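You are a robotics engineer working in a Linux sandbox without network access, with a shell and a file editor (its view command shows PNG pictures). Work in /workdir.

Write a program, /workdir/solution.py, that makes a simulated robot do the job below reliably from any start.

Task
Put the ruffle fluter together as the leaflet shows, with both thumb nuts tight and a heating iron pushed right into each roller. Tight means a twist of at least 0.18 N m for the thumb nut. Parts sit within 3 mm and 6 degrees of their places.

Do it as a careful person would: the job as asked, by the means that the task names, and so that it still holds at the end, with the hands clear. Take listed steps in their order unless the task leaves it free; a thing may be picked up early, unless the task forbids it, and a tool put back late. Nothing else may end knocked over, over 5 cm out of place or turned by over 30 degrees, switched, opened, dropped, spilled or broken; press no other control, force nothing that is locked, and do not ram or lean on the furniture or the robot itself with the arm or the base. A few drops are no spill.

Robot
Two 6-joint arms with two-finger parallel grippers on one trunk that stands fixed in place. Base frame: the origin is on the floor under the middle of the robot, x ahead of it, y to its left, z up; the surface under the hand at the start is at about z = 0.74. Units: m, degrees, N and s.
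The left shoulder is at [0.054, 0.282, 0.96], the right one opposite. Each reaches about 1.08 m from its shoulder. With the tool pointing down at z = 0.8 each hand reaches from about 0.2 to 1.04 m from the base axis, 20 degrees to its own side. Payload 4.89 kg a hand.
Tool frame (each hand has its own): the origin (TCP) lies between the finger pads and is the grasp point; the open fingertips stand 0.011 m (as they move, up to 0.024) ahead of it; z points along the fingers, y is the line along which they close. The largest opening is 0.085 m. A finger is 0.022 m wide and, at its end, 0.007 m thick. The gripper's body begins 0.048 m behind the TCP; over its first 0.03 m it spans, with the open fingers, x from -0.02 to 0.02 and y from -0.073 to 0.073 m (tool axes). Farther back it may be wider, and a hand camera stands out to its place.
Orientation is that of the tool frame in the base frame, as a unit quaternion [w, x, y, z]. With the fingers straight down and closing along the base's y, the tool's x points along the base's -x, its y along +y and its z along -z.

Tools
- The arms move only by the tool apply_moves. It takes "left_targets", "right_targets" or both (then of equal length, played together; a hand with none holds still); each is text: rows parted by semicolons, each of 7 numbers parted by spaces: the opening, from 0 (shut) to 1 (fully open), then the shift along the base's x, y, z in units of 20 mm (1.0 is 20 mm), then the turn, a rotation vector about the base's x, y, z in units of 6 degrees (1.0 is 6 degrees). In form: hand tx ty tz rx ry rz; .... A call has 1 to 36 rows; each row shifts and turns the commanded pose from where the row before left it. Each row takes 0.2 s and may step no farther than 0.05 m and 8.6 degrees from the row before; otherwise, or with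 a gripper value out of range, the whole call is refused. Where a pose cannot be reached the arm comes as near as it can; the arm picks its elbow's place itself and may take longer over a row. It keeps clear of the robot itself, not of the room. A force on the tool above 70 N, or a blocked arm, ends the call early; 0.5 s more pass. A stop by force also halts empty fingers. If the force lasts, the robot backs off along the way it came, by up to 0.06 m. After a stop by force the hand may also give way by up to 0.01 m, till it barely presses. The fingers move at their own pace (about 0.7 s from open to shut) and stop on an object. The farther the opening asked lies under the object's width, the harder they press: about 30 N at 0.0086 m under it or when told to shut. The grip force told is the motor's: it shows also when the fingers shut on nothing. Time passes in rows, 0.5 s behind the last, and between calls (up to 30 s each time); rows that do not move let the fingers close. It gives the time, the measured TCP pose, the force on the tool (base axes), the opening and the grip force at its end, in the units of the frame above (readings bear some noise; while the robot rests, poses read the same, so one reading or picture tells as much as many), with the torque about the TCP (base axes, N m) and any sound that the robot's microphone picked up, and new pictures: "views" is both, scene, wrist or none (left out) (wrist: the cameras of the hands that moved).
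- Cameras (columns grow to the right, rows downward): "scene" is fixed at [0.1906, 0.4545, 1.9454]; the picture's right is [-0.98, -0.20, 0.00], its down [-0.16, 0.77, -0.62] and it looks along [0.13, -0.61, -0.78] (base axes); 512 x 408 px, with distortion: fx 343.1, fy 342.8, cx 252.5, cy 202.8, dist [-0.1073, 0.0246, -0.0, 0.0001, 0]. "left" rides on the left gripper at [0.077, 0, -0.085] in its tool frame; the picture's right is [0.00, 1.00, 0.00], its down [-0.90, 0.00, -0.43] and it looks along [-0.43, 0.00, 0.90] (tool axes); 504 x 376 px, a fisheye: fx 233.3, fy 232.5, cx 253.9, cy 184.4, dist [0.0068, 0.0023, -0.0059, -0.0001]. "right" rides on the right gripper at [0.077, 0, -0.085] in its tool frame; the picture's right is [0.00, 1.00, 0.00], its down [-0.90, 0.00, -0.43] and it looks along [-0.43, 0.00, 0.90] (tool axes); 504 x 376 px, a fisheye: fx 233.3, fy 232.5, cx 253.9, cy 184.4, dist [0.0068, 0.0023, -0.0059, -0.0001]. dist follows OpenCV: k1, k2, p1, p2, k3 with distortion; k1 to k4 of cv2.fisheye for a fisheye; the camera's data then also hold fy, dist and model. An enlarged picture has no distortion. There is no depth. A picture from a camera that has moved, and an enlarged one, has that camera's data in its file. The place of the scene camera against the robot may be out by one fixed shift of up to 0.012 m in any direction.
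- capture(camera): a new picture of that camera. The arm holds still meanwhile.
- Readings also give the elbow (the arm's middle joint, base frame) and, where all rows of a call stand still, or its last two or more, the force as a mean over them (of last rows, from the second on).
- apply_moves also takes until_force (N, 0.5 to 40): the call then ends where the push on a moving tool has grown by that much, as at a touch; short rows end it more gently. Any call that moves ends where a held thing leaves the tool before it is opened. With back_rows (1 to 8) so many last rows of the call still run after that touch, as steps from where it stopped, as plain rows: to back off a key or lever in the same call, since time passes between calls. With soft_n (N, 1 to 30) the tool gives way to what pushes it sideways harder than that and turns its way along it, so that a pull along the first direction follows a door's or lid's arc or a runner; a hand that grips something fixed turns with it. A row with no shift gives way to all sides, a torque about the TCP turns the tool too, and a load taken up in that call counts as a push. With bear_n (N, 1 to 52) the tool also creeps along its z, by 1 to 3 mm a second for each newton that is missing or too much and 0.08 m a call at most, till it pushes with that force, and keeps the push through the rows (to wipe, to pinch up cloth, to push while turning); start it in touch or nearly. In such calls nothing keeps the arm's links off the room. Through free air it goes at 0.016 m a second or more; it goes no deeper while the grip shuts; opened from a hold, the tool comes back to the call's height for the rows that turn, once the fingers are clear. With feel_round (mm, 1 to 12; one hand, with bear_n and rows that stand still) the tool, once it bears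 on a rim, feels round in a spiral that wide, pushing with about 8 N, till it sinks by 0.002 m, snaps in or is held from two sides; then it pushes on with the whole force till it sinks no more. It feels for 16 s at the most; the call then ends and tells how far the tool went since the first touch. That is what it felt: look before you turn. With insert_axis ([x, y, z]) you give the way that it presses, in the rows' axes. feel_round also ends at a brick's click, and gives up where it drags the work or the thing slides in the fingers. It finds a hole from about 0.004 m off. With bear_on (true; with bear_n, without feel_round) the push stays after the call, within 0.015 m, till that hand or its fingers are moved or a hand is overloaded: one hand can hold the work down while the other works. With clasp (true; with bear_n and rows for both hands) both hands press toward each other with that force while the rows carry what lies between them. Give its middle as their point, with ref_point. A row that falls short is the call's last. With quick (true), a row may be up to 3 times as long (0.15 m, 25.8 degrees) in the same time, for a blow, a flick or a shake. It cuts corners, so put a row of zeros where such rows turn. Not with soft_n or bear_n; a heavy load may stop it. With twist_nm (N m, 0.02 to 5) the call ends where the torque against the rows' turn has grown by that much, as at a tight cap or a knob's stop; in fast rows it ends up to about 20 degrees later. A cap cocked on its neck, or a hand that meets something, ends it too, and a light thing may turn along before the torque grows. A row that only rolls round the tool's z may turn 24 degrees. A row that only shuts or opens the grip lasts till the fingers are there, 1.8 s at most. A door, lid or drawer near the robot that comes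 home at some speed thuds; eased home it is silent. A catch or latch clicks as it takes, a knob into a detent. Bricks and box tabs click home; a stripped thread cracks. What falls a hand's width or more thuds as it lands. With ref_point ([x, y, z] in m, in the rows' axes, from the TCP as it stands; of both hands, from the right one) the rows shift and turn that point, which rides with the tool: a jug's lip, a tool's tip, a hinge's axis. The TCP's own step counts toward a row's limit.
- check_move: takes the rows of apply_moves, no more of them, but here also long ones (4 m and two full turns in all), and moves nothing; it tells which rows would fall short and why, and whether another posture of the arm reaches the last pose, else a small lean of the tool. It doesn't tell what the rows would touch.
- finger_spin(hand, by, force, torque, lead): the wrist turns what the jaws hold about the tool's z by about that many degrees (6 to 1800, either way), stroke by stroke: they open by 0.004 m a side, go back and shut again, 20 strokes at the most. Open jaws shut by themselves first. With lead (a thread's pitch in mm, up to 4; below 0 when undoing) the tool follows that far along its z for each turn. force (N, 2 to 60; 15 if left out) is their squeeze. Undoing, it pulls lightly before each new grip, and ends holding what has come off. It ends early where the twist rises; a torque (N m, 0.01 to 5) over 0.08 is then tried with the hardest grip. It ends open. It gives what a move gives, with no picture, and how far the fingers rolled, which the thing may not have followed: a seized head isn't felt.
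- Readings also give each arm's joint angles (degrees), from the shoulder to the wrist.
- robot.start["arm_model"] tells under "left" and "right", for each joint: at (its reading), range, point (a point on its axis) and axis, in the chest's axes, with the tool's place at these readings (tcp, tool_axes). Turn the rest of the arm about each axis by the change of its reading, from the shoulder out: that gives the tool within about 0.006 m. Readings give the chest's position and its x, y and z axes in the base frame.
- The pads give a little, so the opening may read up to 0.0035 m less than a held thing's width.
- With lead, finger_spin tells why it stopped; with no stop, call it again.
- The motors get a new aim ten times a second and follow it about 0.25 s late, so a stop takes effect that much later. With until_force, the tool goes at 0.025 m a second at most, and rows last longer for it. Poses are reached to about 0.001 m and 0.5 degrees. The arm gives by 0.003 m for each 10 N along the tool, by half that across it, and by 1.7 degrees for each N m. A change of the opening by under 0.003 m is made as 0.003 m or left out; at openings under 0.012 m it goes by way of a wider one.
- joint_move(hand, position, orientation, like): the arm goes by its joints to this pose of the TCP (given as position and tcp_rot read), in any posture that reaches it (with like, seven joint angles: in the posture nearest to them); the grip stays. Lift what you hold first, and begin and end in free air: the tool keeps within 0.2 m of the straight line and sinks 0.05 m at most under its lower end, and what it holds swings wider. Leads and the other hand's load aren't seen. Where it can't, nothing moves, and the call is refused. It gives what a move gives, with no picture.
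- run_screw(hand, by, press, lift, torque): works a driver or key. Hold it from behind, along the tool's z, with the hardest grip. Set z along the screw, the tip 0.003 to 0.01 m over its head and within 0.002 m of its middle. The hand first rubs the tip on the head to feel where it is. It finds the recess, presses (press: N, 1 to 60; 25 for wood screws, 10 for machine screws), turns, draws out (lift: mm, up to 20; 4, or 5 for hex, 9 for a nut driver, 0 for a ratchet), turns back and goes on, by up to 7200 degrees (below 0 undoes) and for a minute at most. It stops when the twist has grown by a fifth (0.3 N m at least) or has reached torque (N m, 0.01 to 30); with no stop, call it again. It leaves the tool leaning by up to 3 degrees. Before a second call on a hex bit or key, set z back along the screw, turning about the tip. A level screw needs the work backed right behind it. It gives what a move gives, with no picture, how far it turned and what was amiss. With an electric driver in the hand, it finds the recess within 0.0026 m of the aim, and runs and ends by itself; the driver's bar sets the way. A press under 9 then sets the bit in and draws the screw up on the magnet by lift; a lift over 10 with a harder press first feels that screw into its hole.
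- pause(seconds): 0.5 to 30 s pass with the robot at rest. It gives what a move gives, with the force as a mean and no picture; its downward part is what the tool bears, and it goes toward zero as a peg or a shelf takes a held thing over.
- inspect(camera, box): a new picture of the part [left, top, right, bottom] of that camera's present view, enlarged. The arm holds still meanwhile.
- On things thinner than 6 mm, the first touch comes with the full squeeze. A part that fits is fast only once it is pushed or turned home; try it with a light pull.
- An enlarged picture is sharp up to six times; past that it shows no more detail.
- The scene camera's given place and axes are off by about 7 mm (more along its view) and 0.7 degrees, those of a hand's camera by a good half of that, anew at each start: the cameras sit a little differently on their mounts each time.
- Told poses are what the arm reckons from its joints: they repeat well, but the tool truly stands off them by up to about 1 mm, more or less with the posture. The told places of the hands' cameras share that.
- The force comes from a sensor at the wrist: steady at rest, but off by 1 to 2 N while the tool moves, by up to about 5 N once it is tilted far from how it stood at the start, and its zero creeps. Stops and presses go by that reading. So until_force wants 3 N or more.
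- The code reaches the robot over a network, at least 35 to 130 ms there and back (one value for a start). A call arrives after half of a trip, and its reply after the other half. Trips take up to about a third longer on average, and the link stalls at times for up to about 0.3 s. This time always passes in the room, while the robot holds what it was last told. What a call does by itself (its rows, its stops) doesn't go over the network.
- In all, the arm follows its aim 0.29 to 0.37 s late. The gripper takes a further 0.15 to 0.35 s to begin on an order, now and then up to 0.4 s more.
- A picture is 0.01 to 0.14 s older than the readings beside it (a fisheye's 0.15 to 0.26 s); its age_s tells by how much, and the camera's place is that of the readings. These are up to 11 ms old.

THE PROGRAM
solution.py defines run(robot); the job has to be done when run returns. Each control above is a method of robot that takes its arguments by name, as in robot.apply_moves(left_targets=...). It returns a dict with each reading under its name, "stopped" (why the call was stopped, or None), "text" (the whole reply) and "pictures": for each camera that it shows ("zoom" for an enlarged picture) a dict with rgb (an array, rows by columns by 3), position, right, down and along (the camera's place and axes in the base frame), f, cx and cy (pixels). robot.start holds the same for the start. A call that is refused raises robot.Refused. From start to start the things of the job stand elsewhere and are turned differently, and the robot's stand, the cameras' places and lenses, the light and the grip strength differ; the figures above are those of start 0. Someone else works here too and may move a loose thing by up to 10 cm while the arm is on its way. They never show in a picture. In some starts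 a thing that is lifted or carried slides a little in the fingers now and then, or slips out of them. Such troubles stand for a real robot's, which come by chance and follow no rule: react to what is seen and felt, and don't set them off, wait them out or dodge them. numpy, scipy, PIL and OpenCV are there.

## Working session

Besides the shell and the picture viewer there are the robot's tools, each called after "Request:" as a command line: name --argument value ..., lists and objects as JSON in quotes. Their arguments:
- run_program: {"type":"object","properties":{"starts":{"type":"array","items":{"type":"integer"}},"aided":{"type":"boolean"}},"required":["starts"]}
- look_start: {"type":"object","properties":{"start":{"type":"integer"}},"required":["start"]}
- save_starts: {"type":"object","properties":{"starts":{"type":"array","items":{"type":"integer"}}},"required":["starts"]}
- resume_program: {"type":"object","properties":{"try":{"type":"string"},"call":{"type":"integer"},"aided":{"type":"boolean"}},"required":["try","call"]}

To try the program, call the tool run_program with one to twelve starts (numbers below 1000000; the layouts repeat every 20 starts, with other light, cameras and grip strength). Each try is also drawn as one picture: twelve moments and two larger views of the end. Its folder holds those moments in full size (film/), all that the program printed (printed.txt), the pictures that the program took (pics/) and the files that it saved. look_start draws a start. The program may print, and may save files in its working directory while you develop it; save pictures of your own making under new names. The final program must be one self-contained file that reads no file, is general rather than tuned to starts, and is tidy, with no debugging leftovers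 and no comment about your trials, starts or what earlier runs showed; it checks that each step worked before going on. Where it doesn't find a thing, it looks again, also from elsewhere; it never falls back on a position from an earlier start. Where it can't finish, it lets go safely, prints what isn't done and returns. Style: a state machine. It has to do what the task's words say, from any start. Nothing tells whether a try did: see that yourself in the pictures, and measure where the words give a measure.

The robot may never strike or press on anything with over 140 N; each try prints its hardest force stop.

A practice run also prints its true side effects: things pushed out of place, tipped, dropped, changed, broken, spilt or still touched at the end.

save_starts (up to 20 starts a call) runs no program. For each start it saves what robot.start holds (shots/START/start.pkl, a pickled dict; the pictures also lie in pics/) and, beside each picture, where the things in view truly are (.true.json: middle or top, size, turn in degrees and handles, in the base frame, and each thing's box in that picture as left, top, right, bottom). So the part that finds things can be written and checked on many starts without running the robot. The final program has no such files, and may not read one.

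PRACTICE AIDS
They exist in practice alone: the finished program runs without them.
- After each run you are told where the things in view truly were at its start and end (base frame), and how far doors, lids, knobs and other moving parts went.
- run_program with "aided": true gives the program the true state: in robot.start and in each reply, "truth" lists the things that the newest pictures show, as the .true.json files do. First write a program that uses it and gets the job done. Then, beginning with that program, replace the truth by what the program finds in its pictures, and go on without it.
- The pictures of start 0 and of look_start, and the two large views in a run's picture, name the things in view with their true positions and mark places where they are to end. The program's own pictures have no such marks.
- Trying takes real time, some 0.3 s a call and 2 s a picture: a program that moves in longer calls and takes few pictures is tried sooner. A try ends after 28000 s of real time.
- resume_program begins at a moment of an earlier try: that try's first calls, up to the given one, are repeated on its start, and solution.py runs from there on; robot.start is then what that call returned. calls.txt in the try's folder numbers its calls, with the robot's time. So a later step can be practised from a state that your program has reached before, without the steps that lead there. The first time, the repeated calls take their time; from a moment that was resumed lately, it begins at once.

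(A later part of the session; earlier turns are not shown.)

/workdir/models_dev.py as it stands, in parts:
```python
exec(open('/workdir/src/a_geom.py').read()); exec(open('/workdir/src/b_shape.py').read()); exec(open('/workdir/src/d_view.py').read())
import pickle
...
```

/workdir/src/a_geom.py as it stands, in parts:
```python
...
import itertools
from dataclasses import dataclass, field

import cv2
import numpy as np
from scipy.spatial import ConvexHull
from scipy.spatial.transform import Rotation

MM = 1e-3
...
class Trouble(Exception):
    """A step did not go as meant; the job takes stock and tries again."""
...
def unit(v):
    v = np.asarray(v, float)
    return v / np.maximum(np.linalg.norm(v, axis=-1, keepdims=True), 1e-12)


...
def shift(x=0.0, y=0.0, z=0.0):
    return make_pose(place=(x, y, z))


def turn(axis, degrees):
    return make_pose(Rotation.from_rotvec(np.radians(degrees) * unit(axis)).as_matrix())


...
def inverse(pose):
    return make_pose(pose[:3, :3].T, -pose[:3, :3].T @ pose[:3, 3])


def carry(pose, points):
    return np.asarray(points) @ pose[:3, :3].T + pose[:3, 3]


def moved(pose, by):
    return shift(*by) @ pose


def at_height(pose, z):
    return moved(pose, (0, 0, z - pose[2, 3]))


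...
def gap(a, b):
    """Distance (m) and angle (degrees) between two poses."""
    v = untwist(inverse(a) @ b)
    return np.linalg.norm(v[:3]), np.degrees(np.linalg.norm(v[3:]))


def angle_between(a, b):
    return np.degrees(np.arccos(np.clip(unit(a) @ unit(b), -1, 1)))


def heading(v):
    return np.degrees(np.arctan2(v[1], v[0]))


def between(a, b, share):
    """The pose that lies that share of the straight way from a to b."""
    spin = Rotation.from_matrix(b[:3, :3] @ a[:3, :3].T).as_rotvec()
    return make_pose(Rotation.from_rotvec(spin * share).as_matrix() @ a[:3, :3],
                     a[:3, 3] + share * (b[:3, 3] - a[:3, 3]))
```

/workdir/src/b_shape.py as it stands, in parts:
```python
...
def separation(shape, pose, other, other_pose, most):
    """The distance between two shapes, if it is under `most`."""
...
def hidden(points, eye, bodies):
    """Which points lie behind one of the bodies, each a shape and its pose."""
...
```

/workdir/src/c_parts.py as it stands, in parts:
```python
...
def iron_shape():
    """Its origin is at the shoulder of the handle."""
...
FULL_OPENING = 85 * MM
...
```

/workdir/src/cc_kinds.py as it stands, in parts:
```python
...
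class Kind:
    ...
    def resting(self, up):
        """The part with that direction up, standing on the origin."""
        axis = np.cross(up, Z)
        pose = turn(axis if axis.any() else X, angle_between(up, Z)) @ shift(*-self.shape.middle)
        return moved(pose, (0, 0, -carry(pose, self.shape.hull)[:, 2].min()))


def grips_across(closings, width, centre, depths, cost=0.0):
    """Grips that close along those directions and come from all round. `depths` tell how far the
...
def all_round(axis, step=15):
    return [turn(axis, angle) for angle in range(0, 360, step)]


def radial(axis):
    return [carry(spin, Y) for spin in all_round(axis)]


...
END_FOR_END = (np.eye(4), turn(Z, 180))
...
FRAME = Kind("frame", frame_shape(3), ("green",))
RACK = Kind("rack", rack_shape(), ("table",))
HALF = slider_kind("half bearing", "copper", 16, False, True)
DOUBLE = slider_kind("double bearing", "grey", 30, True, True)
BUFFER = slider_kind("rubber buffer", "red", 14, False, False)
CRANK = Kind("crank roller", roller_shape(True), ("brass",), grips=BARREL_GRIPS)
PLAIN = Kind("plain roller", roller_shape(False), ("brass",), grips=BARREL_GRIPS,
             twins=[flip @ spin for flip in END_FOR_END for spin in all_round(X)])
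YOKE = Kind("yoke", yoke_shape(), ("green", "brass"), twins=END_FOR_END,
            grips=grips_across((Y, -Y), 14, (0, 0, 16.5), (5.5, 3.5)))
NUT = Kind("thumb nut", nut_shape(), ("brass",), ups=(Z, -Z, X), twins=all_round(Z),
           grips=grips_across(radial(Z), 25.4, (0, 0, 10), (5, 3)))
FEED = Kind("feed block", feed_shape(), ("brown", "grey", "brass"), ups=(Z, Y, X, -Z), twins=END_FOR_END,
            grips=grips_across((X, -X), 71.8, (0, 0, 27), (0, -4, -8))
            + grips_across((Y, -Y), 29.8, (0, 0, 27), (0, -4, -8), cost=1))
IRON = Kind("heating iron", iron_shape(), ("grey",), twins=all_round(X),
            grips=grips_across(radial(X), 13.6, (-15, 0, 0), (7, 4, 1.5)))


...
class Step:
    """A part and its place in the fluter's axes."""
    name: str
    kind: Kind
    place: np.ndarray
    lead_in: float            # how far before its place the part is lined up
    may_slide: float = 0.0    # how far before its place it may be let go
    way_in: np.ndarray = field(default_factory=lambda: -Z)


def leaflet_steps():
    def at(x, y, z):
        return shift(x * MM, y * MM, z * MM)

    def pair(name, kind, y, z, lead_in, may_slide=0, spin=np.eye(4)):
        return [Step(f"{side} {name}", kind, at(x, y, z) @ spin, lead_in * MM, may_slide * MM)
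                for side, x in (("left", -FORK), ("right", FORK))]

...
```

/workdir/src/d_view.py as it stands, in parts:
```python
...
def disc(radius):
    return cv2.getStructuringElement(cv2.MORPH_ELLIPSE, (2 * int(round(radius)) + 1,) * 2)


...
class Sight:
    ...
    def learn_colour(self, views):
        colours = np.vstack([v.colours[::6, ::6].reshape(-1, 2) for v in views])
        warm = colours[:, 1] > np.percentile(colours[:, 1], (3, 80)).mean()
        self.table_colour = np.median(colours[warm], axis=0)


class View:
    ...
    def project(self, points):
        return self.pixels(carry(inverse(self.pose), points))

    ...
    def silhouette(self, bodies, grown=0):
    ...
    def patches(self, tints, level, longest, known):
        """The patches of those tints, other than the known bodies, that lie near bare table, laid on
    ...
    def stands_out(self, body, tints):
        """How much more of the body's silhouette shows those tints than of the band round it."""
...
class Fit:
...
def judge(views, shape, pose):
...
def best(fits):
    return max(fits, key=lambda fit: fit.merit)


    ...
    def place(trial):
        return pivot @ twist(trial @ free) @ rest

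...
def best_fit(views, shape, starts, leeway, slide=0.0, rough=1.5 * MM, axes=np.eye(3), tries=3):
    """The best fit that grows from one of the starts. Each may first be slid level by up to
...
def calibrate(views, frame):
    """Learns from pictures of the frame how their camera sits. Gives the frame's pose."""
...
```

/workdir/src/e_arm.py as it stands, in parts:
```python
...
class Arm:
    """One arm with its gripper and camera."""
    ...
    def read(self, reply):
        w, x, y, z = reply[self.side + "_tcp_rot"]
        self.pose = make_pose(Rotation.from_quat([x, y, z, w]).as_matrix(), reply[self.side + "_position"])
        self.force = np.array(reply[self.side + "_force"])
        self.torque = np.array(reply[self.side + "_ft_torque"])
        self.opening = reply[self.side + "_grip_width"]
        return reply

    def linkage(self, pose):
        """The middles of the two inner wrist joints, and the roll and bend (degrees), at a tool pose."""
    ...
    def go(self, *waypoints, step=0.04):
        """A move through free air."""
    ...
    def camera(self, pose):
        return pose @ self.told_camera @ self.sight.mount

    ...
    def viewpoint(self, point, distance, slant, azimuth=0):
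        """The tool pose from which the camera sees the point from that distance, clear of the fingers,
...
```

View /workdir/v/a.png

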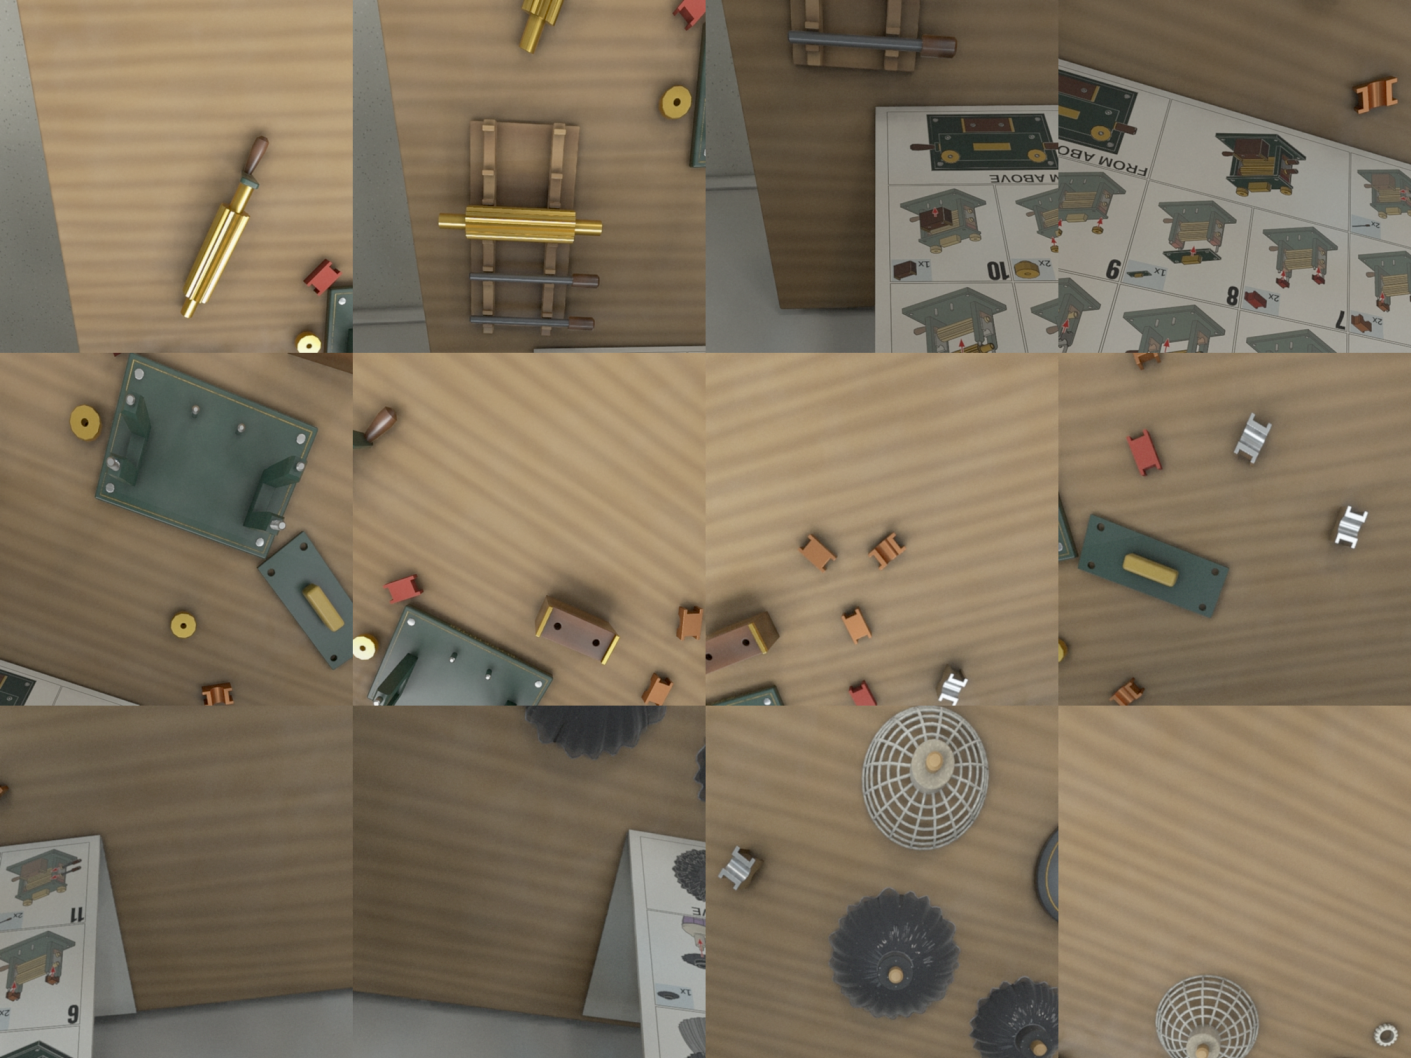

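View /workdir/v/leaf3.png

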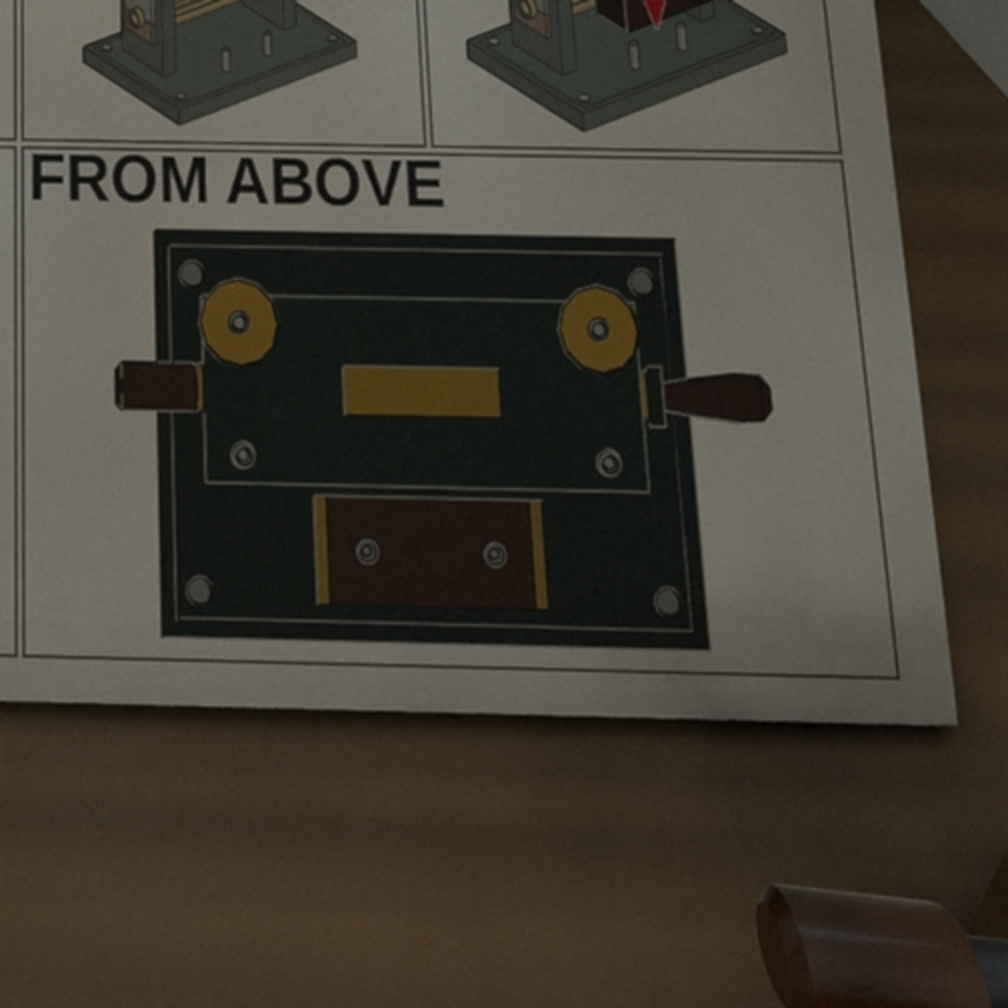

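```bash
cd /workdir && df -h . | tail -1 && ls runs/013_start11/pics | head -5 && head -5 runs/013_start11/calls.txt | cut -c1-250 && python3 - <<'E'
import re
p='src/a_geom.py'; s=open(p).read()
s=s.replace("from dataclasses import dataclass, field\n","from dataclasses import dataclass, field, replace\n")
s=s.replace("from scipy.spatial import ConvexHull\n","from scipy.ndimage import distance_transform_edt\nfrom scipy.spatial import ConvexHull\n")
s=s.replace('''def at_height(pose, z):''','''def swung(pose, centre, axis, degrees):
    return shift(*centre) @ turn(axis, degrees) @ moved(pose, -centre)


def at_height(pose, z):''')
open(p,'w').write(s)

p='src/cc_kinds.py'; s=open(p).read()
s=s.replace('''IRON = Kind("heating iron", iron_shape(), ("grey",), twins=all_round(X),
            grips=grips_across(radial(X), 13.6, (-15, 0, 0), (7, 4, 1.5)))
''','''# An iron is best held so that the camera looks along it from behind the handle.
IRON = Kind("heating iron", iron_shape(), ("grey",), twins=all_round(X),
            grips=[replace(grip, cost=grip.cost + (angle_between(grip.tool[:3, 0], -X) > 90) * 8
                           + abs(angle_between(grip.tool[:3, 2], X) - 60) / 3)
                   for grip in grips_across(radial(X), 13.6, (-15, 0, 0), (7, 4, 1.5))])
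''')
s=s.replace('''    way_in: np.ndarray = field(default_factory=lambda: -Z)
''','''    way_in: np.ndarray = field(default_factory=lambda: -Z)
    screwed: bool = False
    cost: float = 0.0         # what a move to this place leaves to be done
''')
s=s.replace('''    def pair(name, kind, y, z, lead_in, may_slide=0, spin=np.eye(4)):
        return [Step(f"{side} {name}", kind, at(x, y, z) @ spin, lead_in * MM, may_slide * MM)
''','''    def pair(name, kind, y, z, lead_in, may_slide=0, spin=np.eye(4)):
        return [Step(f"{side} {name}", kind, at(x, y, z) @ spin, lead_in * MM, may_slide * MM, screwed=kind is NUT)
''')
open(p,'w').write(s)
E
cat > src/f_scene.py <<'E'
# ---------------------------------------------------------------- what is on the table

@dataclass(eq=False)
class Thing:
    kind: Kind
    pose: np.ndarray
    quality: float = 1.0    # how well the pictures bore it out

    @property
    def body(self):
        return self.kind.shape, self.pose

    @property
    def middle(self):
        return carry(self.pose, self.kind.shape.middle)

    def distance(self, other, most):
        return separation(*self.body, *other.body, most)


class Ground:
    """A map of the table: where it is free, and how high the unknown things on it may stand."""

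    CORNER, CELLS, CELL = np.array([0.2, -0.62]), (200, 250), 5 * MM
    STEEPNESS = (1.75, 3.5)

    def __init__(self, views, level, bodies):
        self.level = level
        steps = np.moveaxis(np.indices(self.CELLS), 0, -1)
        self.places = np.dstack([self.CORNER + steps * self.CELL, np.full(self.CELLS, level)])
        seen, bare, explained = np.zeros((3, *self.CELLS), np.uint8)
        for view in views:
            pixels = view.project(self.places)
            inside = view.inside(pixels)
            columns, rows = np.round(pixels[inside]).astype(int).T
            seen[inside] |= 1 - view.silhouette([view.gripper], 6)[rows, columns]
            bare[inside] |= view.bare(level)[rows, columns]
            explained[inside] |= view.silhouette(bodies, 10)[rows, columns]
        self.free = (bare | explained) > 0
        table = self.outline(self.places[cv2.morphologyEx(bare, cv2.MORPH_OPEN, disc(4)) > 0])
        unknown = cv2.morphologyEx(seen & ~(bare | explained), cv2.MORPH_OPEN, np.ones((2, 2), np.uint8)) > 0
        rise = distance_transform_edt(unknown, np.multiply(self.STEEPNESS, self.CELL))
        self.heights = np.where(unknown & table, np.minimum(rise + 5 * MM, 0.24), 0)

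    def cells(self, points):
        cells = np.round((points[:, :2] - self.CORNER) / self.CELL).astype(np.int32)
        return np.clip(cells, 0, np.subtract(self.CELLS, 1)).astype(np.int32)

    def outline(self, points):
        """The cells within the convex hull of the points."""
        hull = cv2.convexHull(np.ascontiguousarray(self.cells(points)[:, ::-1]))
        return cv2.fillConvexPoly(np.zeros(self.CELLS, np.uint8), hull, 1) > 0

    def clearance(self, points):
        """The table's level is well known, so that a small gap to it counts for more."""
        heights = self.heights[tuple(self.cells(points).T)]
        above = points[:, 2] - self.level
        return np.where(heights > 0, (above - heights) / 2, 2 * above).min()


class Scene:
    """What is known of the table and the things on it."""

    def __init__(self):
        self.frame = self.rack = self.ground = self.workplace = None
        self.loose, self.fitted = [], {}

    @property
    def level(self):
        return self.frame.pose[2, 3] if self.frame else 0.74

    def things(self, without=None):
        return [thing for thing in (self.frame, self.rack, *self.fitted.values(), *self.loose)
                if thing and thing is not without]

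    def bodies(self, without=None):
        return [thing.body for thing in self.things(without)]

    def clearance(self, bodies, most, without=None):
        """The bodies' least distance from anything, if it is under `most`."""
        room = most
        for shape, pose in bodies if self.ground else ():
            room = min(room, self.ground.clearance(carry(pose, shape.ribs)))
            for other in self.bodies(without):
                if room > 0:
                    room = min(room, separation(shape, pose, *other, room))
        return room

    def free_spots(self, thing):
        """Places on the table for the thing, among the other parts; the roomy and near ones first."""
        ground, free = self.ground, self.ground.free.copy()
        for other in self.things(without=thing):
            free &= ~ground.outline(carry(other.pose, other.kind.shape.hull))
        room = distance_transform_edt(free, ground.CELL) - thing.kind.shape.radius
        off_frame = np.linalg.norm(ground.places - self.frame.middle, axis=2)
        merit = (np.minimum(room, 0.06) + 0.3 * np.minimum(off_frame, 0.2)
                 - 0.05 * np.linalg.norm(ground.places - thing.middle, axis=2)
                 - 0.3 * np.maximum(np.linalg.norm(ground.places - (0.58, 0, self.level), axis=2), 0.2))
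        left = self.workplace & (room > 10 * MM)
        while left.any():
            spot = ground.places[left][merit[left].argmax()]
            left &= np.linalg.norm(ground.places - spot, axis=2) > 0.08
            yield spot


class Hands:
    """The two arms. Only one of them is out over the table at a time."""

    def __init__(self, robot, scene):
        self.arms = [Arm(robot, side) for side in ("right", "left")]
        self.scene = scene

    def route(self, arm, goal, load):
        """Up, across and down, no higher than is needed to pass over everything."""
        for height in self.scene.level + np.arange(0.085, 0.37, 0.025):
            start, end = (at_height(pose, max(height, pose[2, 3])) for pose in (arm.pose, goal))
            if gap(start, end)[0] < 0.01 and gap(start, end)[1] < 10 or all(
                    self.scene.clearance(arm.bodies(pose, arm.opening) + [(shape, pose @ grasp) for shape, grasp in load],
                                         0.03) > 0.02 for pose in arm.way(start, end, 0.025)):
                break
        return [start, end, goal]

    def travel(self, arm, goal, load=()):
        """Takes the hand to the goal. Its load is a list of shapes with their poses in the tool's axes."""
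        for other in self.arms:
            if other is not arm:
                self.park(other)
        arm.go(*self.route(arm, goal, load))

    def park(self, arm):
        if gap(arm.pose, arm.home)[0] > 0.02:
            arm.go(*self.route(arm, arm.home, ()))

    def look(self, arm, point, radius, without=None):
        view = arm.look(point, radius)
        view.hiders = [view.gripper, *self.scene.bodies(without)]
        return view

    def look_from(self, stands, point, radius, without=None):
        """A picture from the first of the stands (arm, tool pose) that is within reach and clear."""
        for arm, pose in stands:
            if arm.slack(pose) > 0.01 and self.scene.clearance(arm.bodies(pose, FULL_OPENING), 0.03) > 0.025:
                self.travel(arm, pose)
                return self.look(arm, point, radius, without)
        raise Trouble("there is no place to look from")

    def nearest_first(self, point):
        """The arms, the one that has the shorter way to the point first."""
        return sorted(self.arms, key=lambda arm: np.linalg.norm(arm.pose[:3, 3] - point))

    def look_at(self, thing, distance, margin, way):
        """A picture from the side that shows most of the thing and of where it is along `way`."""
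        shape, others = thing.kind.shape, self.scene.bodies(without=thing)
        stands = []
        for (rank, arm), slant, azimuth in itertools.product(enumerate(self.nearest_first(thing.middle)),
                                                             (5, 20, 35, 50), range(-120, 121, 30)):
            pose = arm.viewpoint(thing.middle, distance, slant, azimuth)
            eye = arm.camera(pose)[:3, 3]
            points = carry(thing.pose, shape.outline(carry(inverse(thing.pose), eye))[0])[::3]
            shown = (~hidden(points, eye, others)).sum()
            across = np.linalg.norm(np.cross(unit(eye - thing.middle), way)) if way.any() else 1 - slant / 60
            stands.append((shown * across * 0.75 ** rank * (1 - abs(azimuth) / 900), arm, pose))
        stands.sort(key=lambda stand: -stand[0])
        return self.look_from([stand[1:] for stand in stands], thing.middle, shape.radius + margin, without=thing)


E
cat > src/ff_survey.py <<'E'
# ---------------------------------------------------------------- finding the parts

FLAT = (3, 3, 0, 0, 0, 6)    # leeway of a thing whose height and tilt are known
LYING = (3, 3, 0.5, 0.3, 0.3, 6)
ANYHOW = (4, 4, 8, 8, 8, 8)
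LIKELY, SURE = 0.45, 0.68    # quality of a find


def lying_on(kind, up, level, middle, yaw):
    return shift(middle[0], middle[1], level) @ turn(Z, yaw) @ kind.resting(up)


def all_yaws(kind, up, rough):
    if kind is NUT and up[2]:
        return [0]
    return np.arange(0, 360, np.degrees(2.2 * rough / kind.shape.radius))


def rated(kind, fit, view):
    """The thing that a fit stands for. Its quality tells of its edges, its colour and how much of it shows."""
    shown = view.inside(view.project(carry(fit.pose, kind.shape.ribs))).mean()
    quality = 0.65 * fit.share + 0.35 * view.stands_out((kind.shape, fit.pose), kind.tints)
    return Thing(kind, fit.pose, quality * min(1, 0.55 + shown / 2))


def search(view, kind, level, ups, known):
    """Fits the kind, lying on that level, to each patch of its colour and about its size."""
    shape = kind.shape
    narrow, wide, long = np.sort(shape.size)
    slender, rough = long > 2 * wide, max(1.5 * MM, shape.radius / 25)
    for middle, direction, length, width in view.patches(kind.tints, level + shape.size[2] / 2, 2 * long, known):
        if length > 0.45 * long and width > 0.3 * narrow:
            lengthwise = direction + np.array([0, -3, 3, 180, 177, 183])
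            fits = []
            for up in ups:
                yaws = lengthwise if slender and length > 1.8 * width else all_yaws(kind, up, rough)
                fits.append(best_fit([view], shape, [lying_on(kind, up, level, middle, yaw) for yaw in yaws],
                                     LYING, abs(length - long) / 2 + 0.25 * wide, rough))
            yield rated(kind, best(fits), view)


class Surveyor:
    """Looks over the table and enters what it finds in the scene."""

    # Each round looks from other places: the shift of the tiles, the least slant and the azimuth.
    ROUNDS = (((0, 0), 5, 0), ((-0.06, 0.07), 15, 45), ((0.05, -0.07), 15, -45))

    def __init__(self, hands):
        self.hands, self.scene = hands, hands.scene
        self.rounds = 0

    def survey(self, missing):
        """Finds the loose parts anew. `missing` lists the kinds that are still to be fitted."""
        scene, thorough = self.scene, self.rounds > 0
        views = self.take_tiles()
        if not scene.frame:
            self.measure_frame(views)
        scene.loose = []
        scene.ground = Ground(views, scene.level, scene.bodies())
        if thorough:
            views += self.circle_frame(self.hands.nearest_first(scene.frame.middle)[0], scene.frame.middle)
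        self.find_rollers(views, [kind for kind in (CRANK, PLAIN) if kind in missing])
        for kind in (YOKE, FEED, IRON, NUT, HALF, DOUBLE, BUFFER):
            self.find(views, kind, missing.count(kind), [(scene.level + 27 * MM * (kind is IRON), kind.ups[:kind.usual])])
            if thorough:
                self.find(views, kind, missing.count(kind), [(scene.level + z, kind.ups) for z in (0, 12 * MM)])
        self.find_rack(views)
        scene.ground = Ground(views, scene.level, scene.bodies())
        if scene.workplace is None:
            scene.workplace = scene.ground.outline(np.vstack([carry(pose, shape.hull) for shape, pose in scene.bodies()]))

    def take_tiles(self):
        (dx, dy), least, azimuth = self.ROUNDS[self.rounds % len(self.ROUNDS)]
        self.rounds += 1
        views = []
        for arm, rows in zip(self.hands.arms, ((-0.31, -0.07), (0.41, 0.17))):
            own = []
            for x, y in (*((x, rows[0]) for x in (0.43, 0.67, 0.91)), *((x, rows[1]) for x in (0.91, 0.67, 0.43))):
                point = np.array([x + dx, y + dy, self.scene.level + 0.01])
                stands = ((arm, arm.viewpoint(point, 0.4, slant, a)) for slant in range(least, 56, 5) for a in (azimuth, 0))
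                own.append(self.hands.look_from(stands, point, 0.15))
            if arm.sight.table_colour is None:
                arm.sight.learn_colour(own)
            views += own
        return views

    def circle_frame(self, arm, middle):
        views = []
        for distance, slant, azimuth in ((0.26, 25, 90), (0.28, 5, 45), (0.26, 42, 0), (0.28, 5, -45), (0.26, 25, -90)):
            stands = ((arm, arm.viewpoint(middle, distance + farther, slant, azimuth * share))
                      for farther in (0, 0.04, 0.08) for share in (1, 0.7, 0.4))
            views.append(self.hands.look_from(stands, middle, 0.115))
        return views

    def measure_frame(self, views):
        """Finds the frame, and by it how each camera sits on its hand."""
        scene = self.scene
        found = [thing for view in views for thing in search(view, FRAME, scene.level, [Z], ())]
        if not found:
            raise Trouble("the frame is not to be seen")
        try:
            scene.frame = max(found, key=lambda thing: thing.quality)
            scene.ground = Ground(views, scene.level, scene.bodies())
            poses = []
            for arm in self.hands.nearest_first(scene.frame.middle):
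                close_views = self.circle_frame(arm, scene.frame.middle)
                for view in close_views:
                    view.hiders = [view.gripper]
                poses.append(calibrate(close_views, scene.frame.pose))
            scene.frame = Thing(FRAME, between(*poses, 0.5))
        except Trouble:
            scene.frame = None
            raise

    def candidates(self, views, kind, rests):
        """What may be a thing of that kind and is not yet known, the best first."""
        alike = [thing.body for thing in self.scene.things() if set(thing.kind.tints) & set(kind.tints)]
        found = []
        for view, (level, ups) in itertools.product(views, rests):
            view.hiders = [view.gripper, *self.scene.bodies()]
            found += search(view, kind, level, ups, alike)
        tried = []
        for thing in sorted(found, key=lambda thing: -thing.quality):
            if thing.quality > LIKELY - 0.1 and len(tried) < 8 and all(
                    np.linalg.norm((thing.middle - other.middle)[:2]) > 0.7 * kind.shape.size[:2].min()
                    for other in tried) and self.has_room(thing):
                tried.append(thing)
                yield thing

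    def has_room(self, thing):
        """Whether no known thing takes up the same place."""
        core = carry(thing.pose, (thing.kind.shape.ribs + thing.kind.shape.middle) / 2)
        return all(other.kind.shape.distance(carry(inverse(other.pose), core), MM) > -2 * MM
                   for other in self.scene.things() if other.kind is not RACK)

    def find(self, views, kind, count, rests):
        def lacking():
            return sum(thing.kind is kind for thing in self.scene.loose) < count

        for thing in self.candidates(views, kind, rests) if lacking() else ():
            if thing.quality < SURE or kind is IRON:
                thing = self.examine(thing)[0]
            if thing.quality > LIKELY + 0.1 and self.has_room(thing):
                self.scene.loose.append(thing)
            if not lacking():
                break

    def examine(self, guess):
        """Measures a thing close up, from above and from its side. Gives it and the pictures."""
        kind, level, middle = guess.kind, self.scene.level, guess.middle
        shape, slender = kind.shape, kind in (PLAIN, IRON)
        views = [self.hands.look_at(guess, 0.2 + shape.radius / 2, 0.04 if slender else 0.02, way)
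                 for way in (0 * Z, unit(Z + guess.pose[:3, 0] * 0) if not slender else Z)]
        if slender:
            across = np.cross(Z, guess.pose[:3, 0])
            starts = [moved(swung(guess.pose, middle, across, pitch), (0, 0, level + height * MM - middle[2]))
                      for height in range(5, 52, 4) for pitch in range(-12, 13, 3)]
            fit = best_fit(views, shape, starts, ANYHOW, 15 * MM, 2 * MM, tries=5)
        else:
            fit = best(best_fit(views, shape, [lying_on(kind, up, level + z, middle, yaw)
                                               for yaw in all_yaws(kind, up, 1.5 * MM) for z in (0, 12 * MM)],
                                ANYHOW, 10 * MM) for up in kind.ups)
        return rated(kind, fit, views[0]), views

    def find_rollers(self, views, kinds):
        """Both rollers are found by their barrels and told apart by the crank."""
        kinds = list(kinds)
        for guess in self.candidates(views, PLAIN, [(self.scene.level + 0.02, [Z])]) if kinds else ():
            barrel, close_views = self.examine(guess)
            if barrel.quality > LIKELY and self.has_room(barrel):
                plain = judge(close_views, PLAIN.shape, barrel.pose)
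                cranked = best_fit(close_views, CRANK.shape, [barrel.pose @ twin for twin in PLAIN.twins],
                                   (1, 1, 1, 10, 1, 1), axes=barrel.pose[:3, :3], tries=6)
                kind = kinds[0] if len(kinds) == 1 or cranked.merit > plain.merit else kinds[1]
                self.scene.loose.append(Thing(kind, cranked.pose if kind is CRANK else barrel.pose, barrel.quality))
                kinds.remove(kind)
            if not kinds:
                break

    def find_rack(self, views):
        """The rack has the table's colour; it is sought under the things that lie up in the air."""
        scene, starts = self.scene, []
        for thing in scene.loose:
            if thing.kind in (PLAIN, CRANK, IRON) and thing.pose[2, 3] > scene.level + 0.03:
                base = at_height(shift(*thing.pose[:3, 3]), scene.level) @ turn(Z, heading(thing.pose[:3, 0]))
                slots = ((51, 52.3), (51, 97.5)) if thing.kind is IRON else ((0, 0), (0, -60))
                starts += [base @ shift(x * MM) @ end @ shift(y=-y * MM) for x, y in slots for end in END_FOR_END]
        if starts and not scene.rack:
            middle = np.mean([start[:3, 3] for start in starts], axis=0)
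            near = sorted(views, key=lambda view: np.linalg.norm(view.project(middle) - view.centre))[:3]
            for view in near:
                view.hiders = [view.gripper, *scene.bodies()]
            scene.rack = Thing(RACK, best_fit(near, RACK.shape, starts, FLAT, 8 * MM, 2 * MM).pose)


E
cat > src/g_plan.py <<'E'
# ---------------------------------------------------------------- planning a move

HOVER = 35 * MM      # how far before a part the hand stops to look at it
LET_GO = 7 * MM      # how much the fingers open to let go


@dataclass
class Plan:
    arm: Arm
    thing: Thing
    grip: Grip
    opening: float      # of the fingers on their way to the part
    goal: Step
    stand_off: float    # how far before its place the part is let go
    cost: float


def tightness(room, slack):
    """The cost of little room round the hand and of little slack in the arm's reach."""
    if room < 2 * MM or slack < 4 * MM:
        return np.inf
    return 0.12 * max(0, 9 - room / MM) ** 2 + 0.08 * max(0, 40 - slack / MM)


class Planner:
    """Chooses a hand and a grip with which a part can be both taken and put in its place."""

    def __init__(self, hands):
        self.arms, self.scene = hands.arms, hands.scene

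    def taking(self, arm, thing, grip):
        """The cost of taking the thing by that grip, and the opening with which to come."""
        tool = thing.pose @ grip.tool
        way_in = [tool @ shift(z=-back) for back in (0, HOVER / 2, HOVER)]
        way_out = [moved(tool, up * Z) for up in (0, 0.02, 0.045, 0.09)]
        slack = min(arm.slack(pose) for pose in way_in + way_out)
        if np.isinf(tightness(1, slack)):
            return np.inf, 0
        room = self.scene.clearance([body for pose in way_out for body in arm.bodies(pose, grip.width)], 9 * MM, thing)
        options = []
        for spare in (12 * MM, 7 * MM):
            bodies = [body for pose in way_in for body in arm.bodies(pose, grip.width + spare)]
            own = separation(*bodies[0], *thing.body, 4 * MM) > 2.5 * MM
            options.append((tightness(own * self.scene.clearance(bodies, room, thing), slack) + (spare < 0.01) * 1.5,
                            grip.width + spare))
        return min(options)

    def putting(self, arm, thing, grip, goal):
        """The cost of putting the thing in that place by that grip, and the stand-off at which to let go."""
        frame = self.scene.frame.pose
        tool, back = frame @ goal.place @ grip.tool, -frame[:3, :3] @ goal.way_in
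        slack = min(arm.slack(pose) for pose in (tool, moved(tool, back * goal.lead_in + 0.05 * Z)))
        if goal.screwed:
            slack = min(slack, (100 - abs(arm.linkage(tool)[2])) * MM)
        offsets = [*np.arange(goal.lead_in, goal.may_slide + 2 * MM, -0.015), *np.arange(goal.may_slide, -MM / 2, -2 * MM)]
        options, room = [(np.inf, 0)], 9 * MM
        for offset in offsets:
            if np.isinf(tightness(room, slack)):
                break
            pose = moved(tool, back * offset)
            bodies = [arm.bodies(pose, grip.width)[0], *arm.bodies(pose, grip.width + LET_GO)]
            room = self.scene.clearance(bodies, room, thing)
            if offset < goal.may_slide + MM / 2:
                options.append((tightness(room, slack) + 0.2 * offset / MM, offset))
        return min(options)

    def plan(self, thing, goals):
        """The cheapest way to bring the thing to one of the goals, or None."""
        grips = thing.kind.grips
        tools = np.array([grip.tool for grip in grips])
        taken = thing.pose @ tools
        put = self.scene.frame.pose @ np.array([goal.place for goal in goals])[:, None] @ tools
        tilt_taken, tilt_put = (np.degrees(np.arccos(np.clip(-poses[..., 2, 2], -1, 1))) for poses in (taken, put))
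        least = ((tilt_taken / 25) ** 2 + (tilt_put / 25) ** 2 + [grip.cost for grip in grips]
                 + np.array([[goal.cost] for goal in goals]))
        least[(np.maximum(tilt_taken, tilt_put) > 62) | (tilt_put > [[3 if goal.screwed else 90] for goal in goals])] = np.inf
        takings, puttings, chosen = {}, {}, None
        for g, k in zip(*np.unravel_index(np.argsort(least, axis=None), least.shape)):
            if least[g, k] >= (chosen.cost - 0.3 if chosen else np.inf):
                break
            for arm in self.arms:
                if (arm, k) not in takings:
                    takings[arm, k] = self.taking(arm, thing, grips[k])
                cost, opening = takings[arm, k]
                cost += least[g, k]
                if cost < (chosen.cost if chosen else np.inf):
                    key = arm, grips[k].width, *np.round(put[g, k].ravel() / MM).astype(int)
                    if key not in puttings:
                        puttings[key] = self.putting(arm, thing, grips[k], goals[g])
                    extra, stand_off = puttings[key]
                    if cost + extra < (chosen.cost if chosen else np.inf):
                        chosen = Plan(arm, thing, grips[k], opening, goals[g], stand_off, cost + extra)
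        return chosen

    def places_for(self, step):
        """The step's place in all the ways that the part fits it. The crank may hang askew at first."""
        if step.kind is CRANK:
            return [replace(step, place=step.place @ turn(X, roll), cost=abs(roll)) for roll in range(-180, 180, 15)]
        return [replace(step, place=step.place @ twin) for twin in step.kind.twins]

    def rests_for(self, kind, spot, step=None):
        """Ways to lay a part on a spot; cheapest are those that leave it the right way up for the step."""
        wanted = [(step.place @ twin)[2, :3] for twin in kind.twins] if step else kind.ups[:kind.usual]
        spins = all_round(X) if kind in (PLAIN, IRON) else [np.eye(4)]
        to_frame = inverse(self.scene.frame.pose)
        return [Step("free spot", kind, to_frame @ lying_on(kind, up, self.scene.level, spot, yaw) @ spin, 30 * MM,
                     cost=min(angle_between(up, good) for good in wanted) / 3)
                for up in kind.ups for yaw in range(0, 360, 45) for spin in spins]

    def set_aside(self, thing, step=None):
        for spot in itertools.islice(self.scene.free_spots(thing), 3):
            plan = self.plan(thing, self.rests_for(thing.kind, spot, step))
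            if plan:
                return plan
        return None

    def next_move(self, step):
        """The next move towards the step: the step itself, or what makes way for it."""
        def cheapest(plans):
            return min(filter(None, plans), key=lambda plan: plan.cost, default=None)

        scene = self.scene
        parts = [thing for thing in scene.loose if thing.kind is step.kind]
        others = [thing for thing in scene.loose if thing.kind is not step.kind]
        if not parts:
            raise Trouble(f"no {step.kind.name} is to be seen")
        placed = Thing(step.kind, scene.frame.pose @ step.place)
        neighbours = (other for other in others for part in parts if other.distance(part, 0.05) < 0.04)
        plan = (cheapest(self.set_aside(other) for other in others if other.distance(placed, 0.03) < 0.015)
                or cheapest(self.plan(part, self.places_for(step)) for part in parts)
                or cheapest(self.set_aside(part, step) for part in parts)
                or cheapest(self.set_aside(other) for other in neighbours))
        if not plan:
            raise Trouble(f"the {step.kind.name} cannot be taken where it lies")
        return plan


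E
```

```text
/dev/vda        252G  2.1G   80G   3% /
000_left.json
000_left.png
000_right.json
000_right.png
000_scene.json
1 3.0 s apply_moves
2 4.7 s apply_moves
3 5.9 s pause
4 6.0 s inspect
5 8.2 s apply_moves
```

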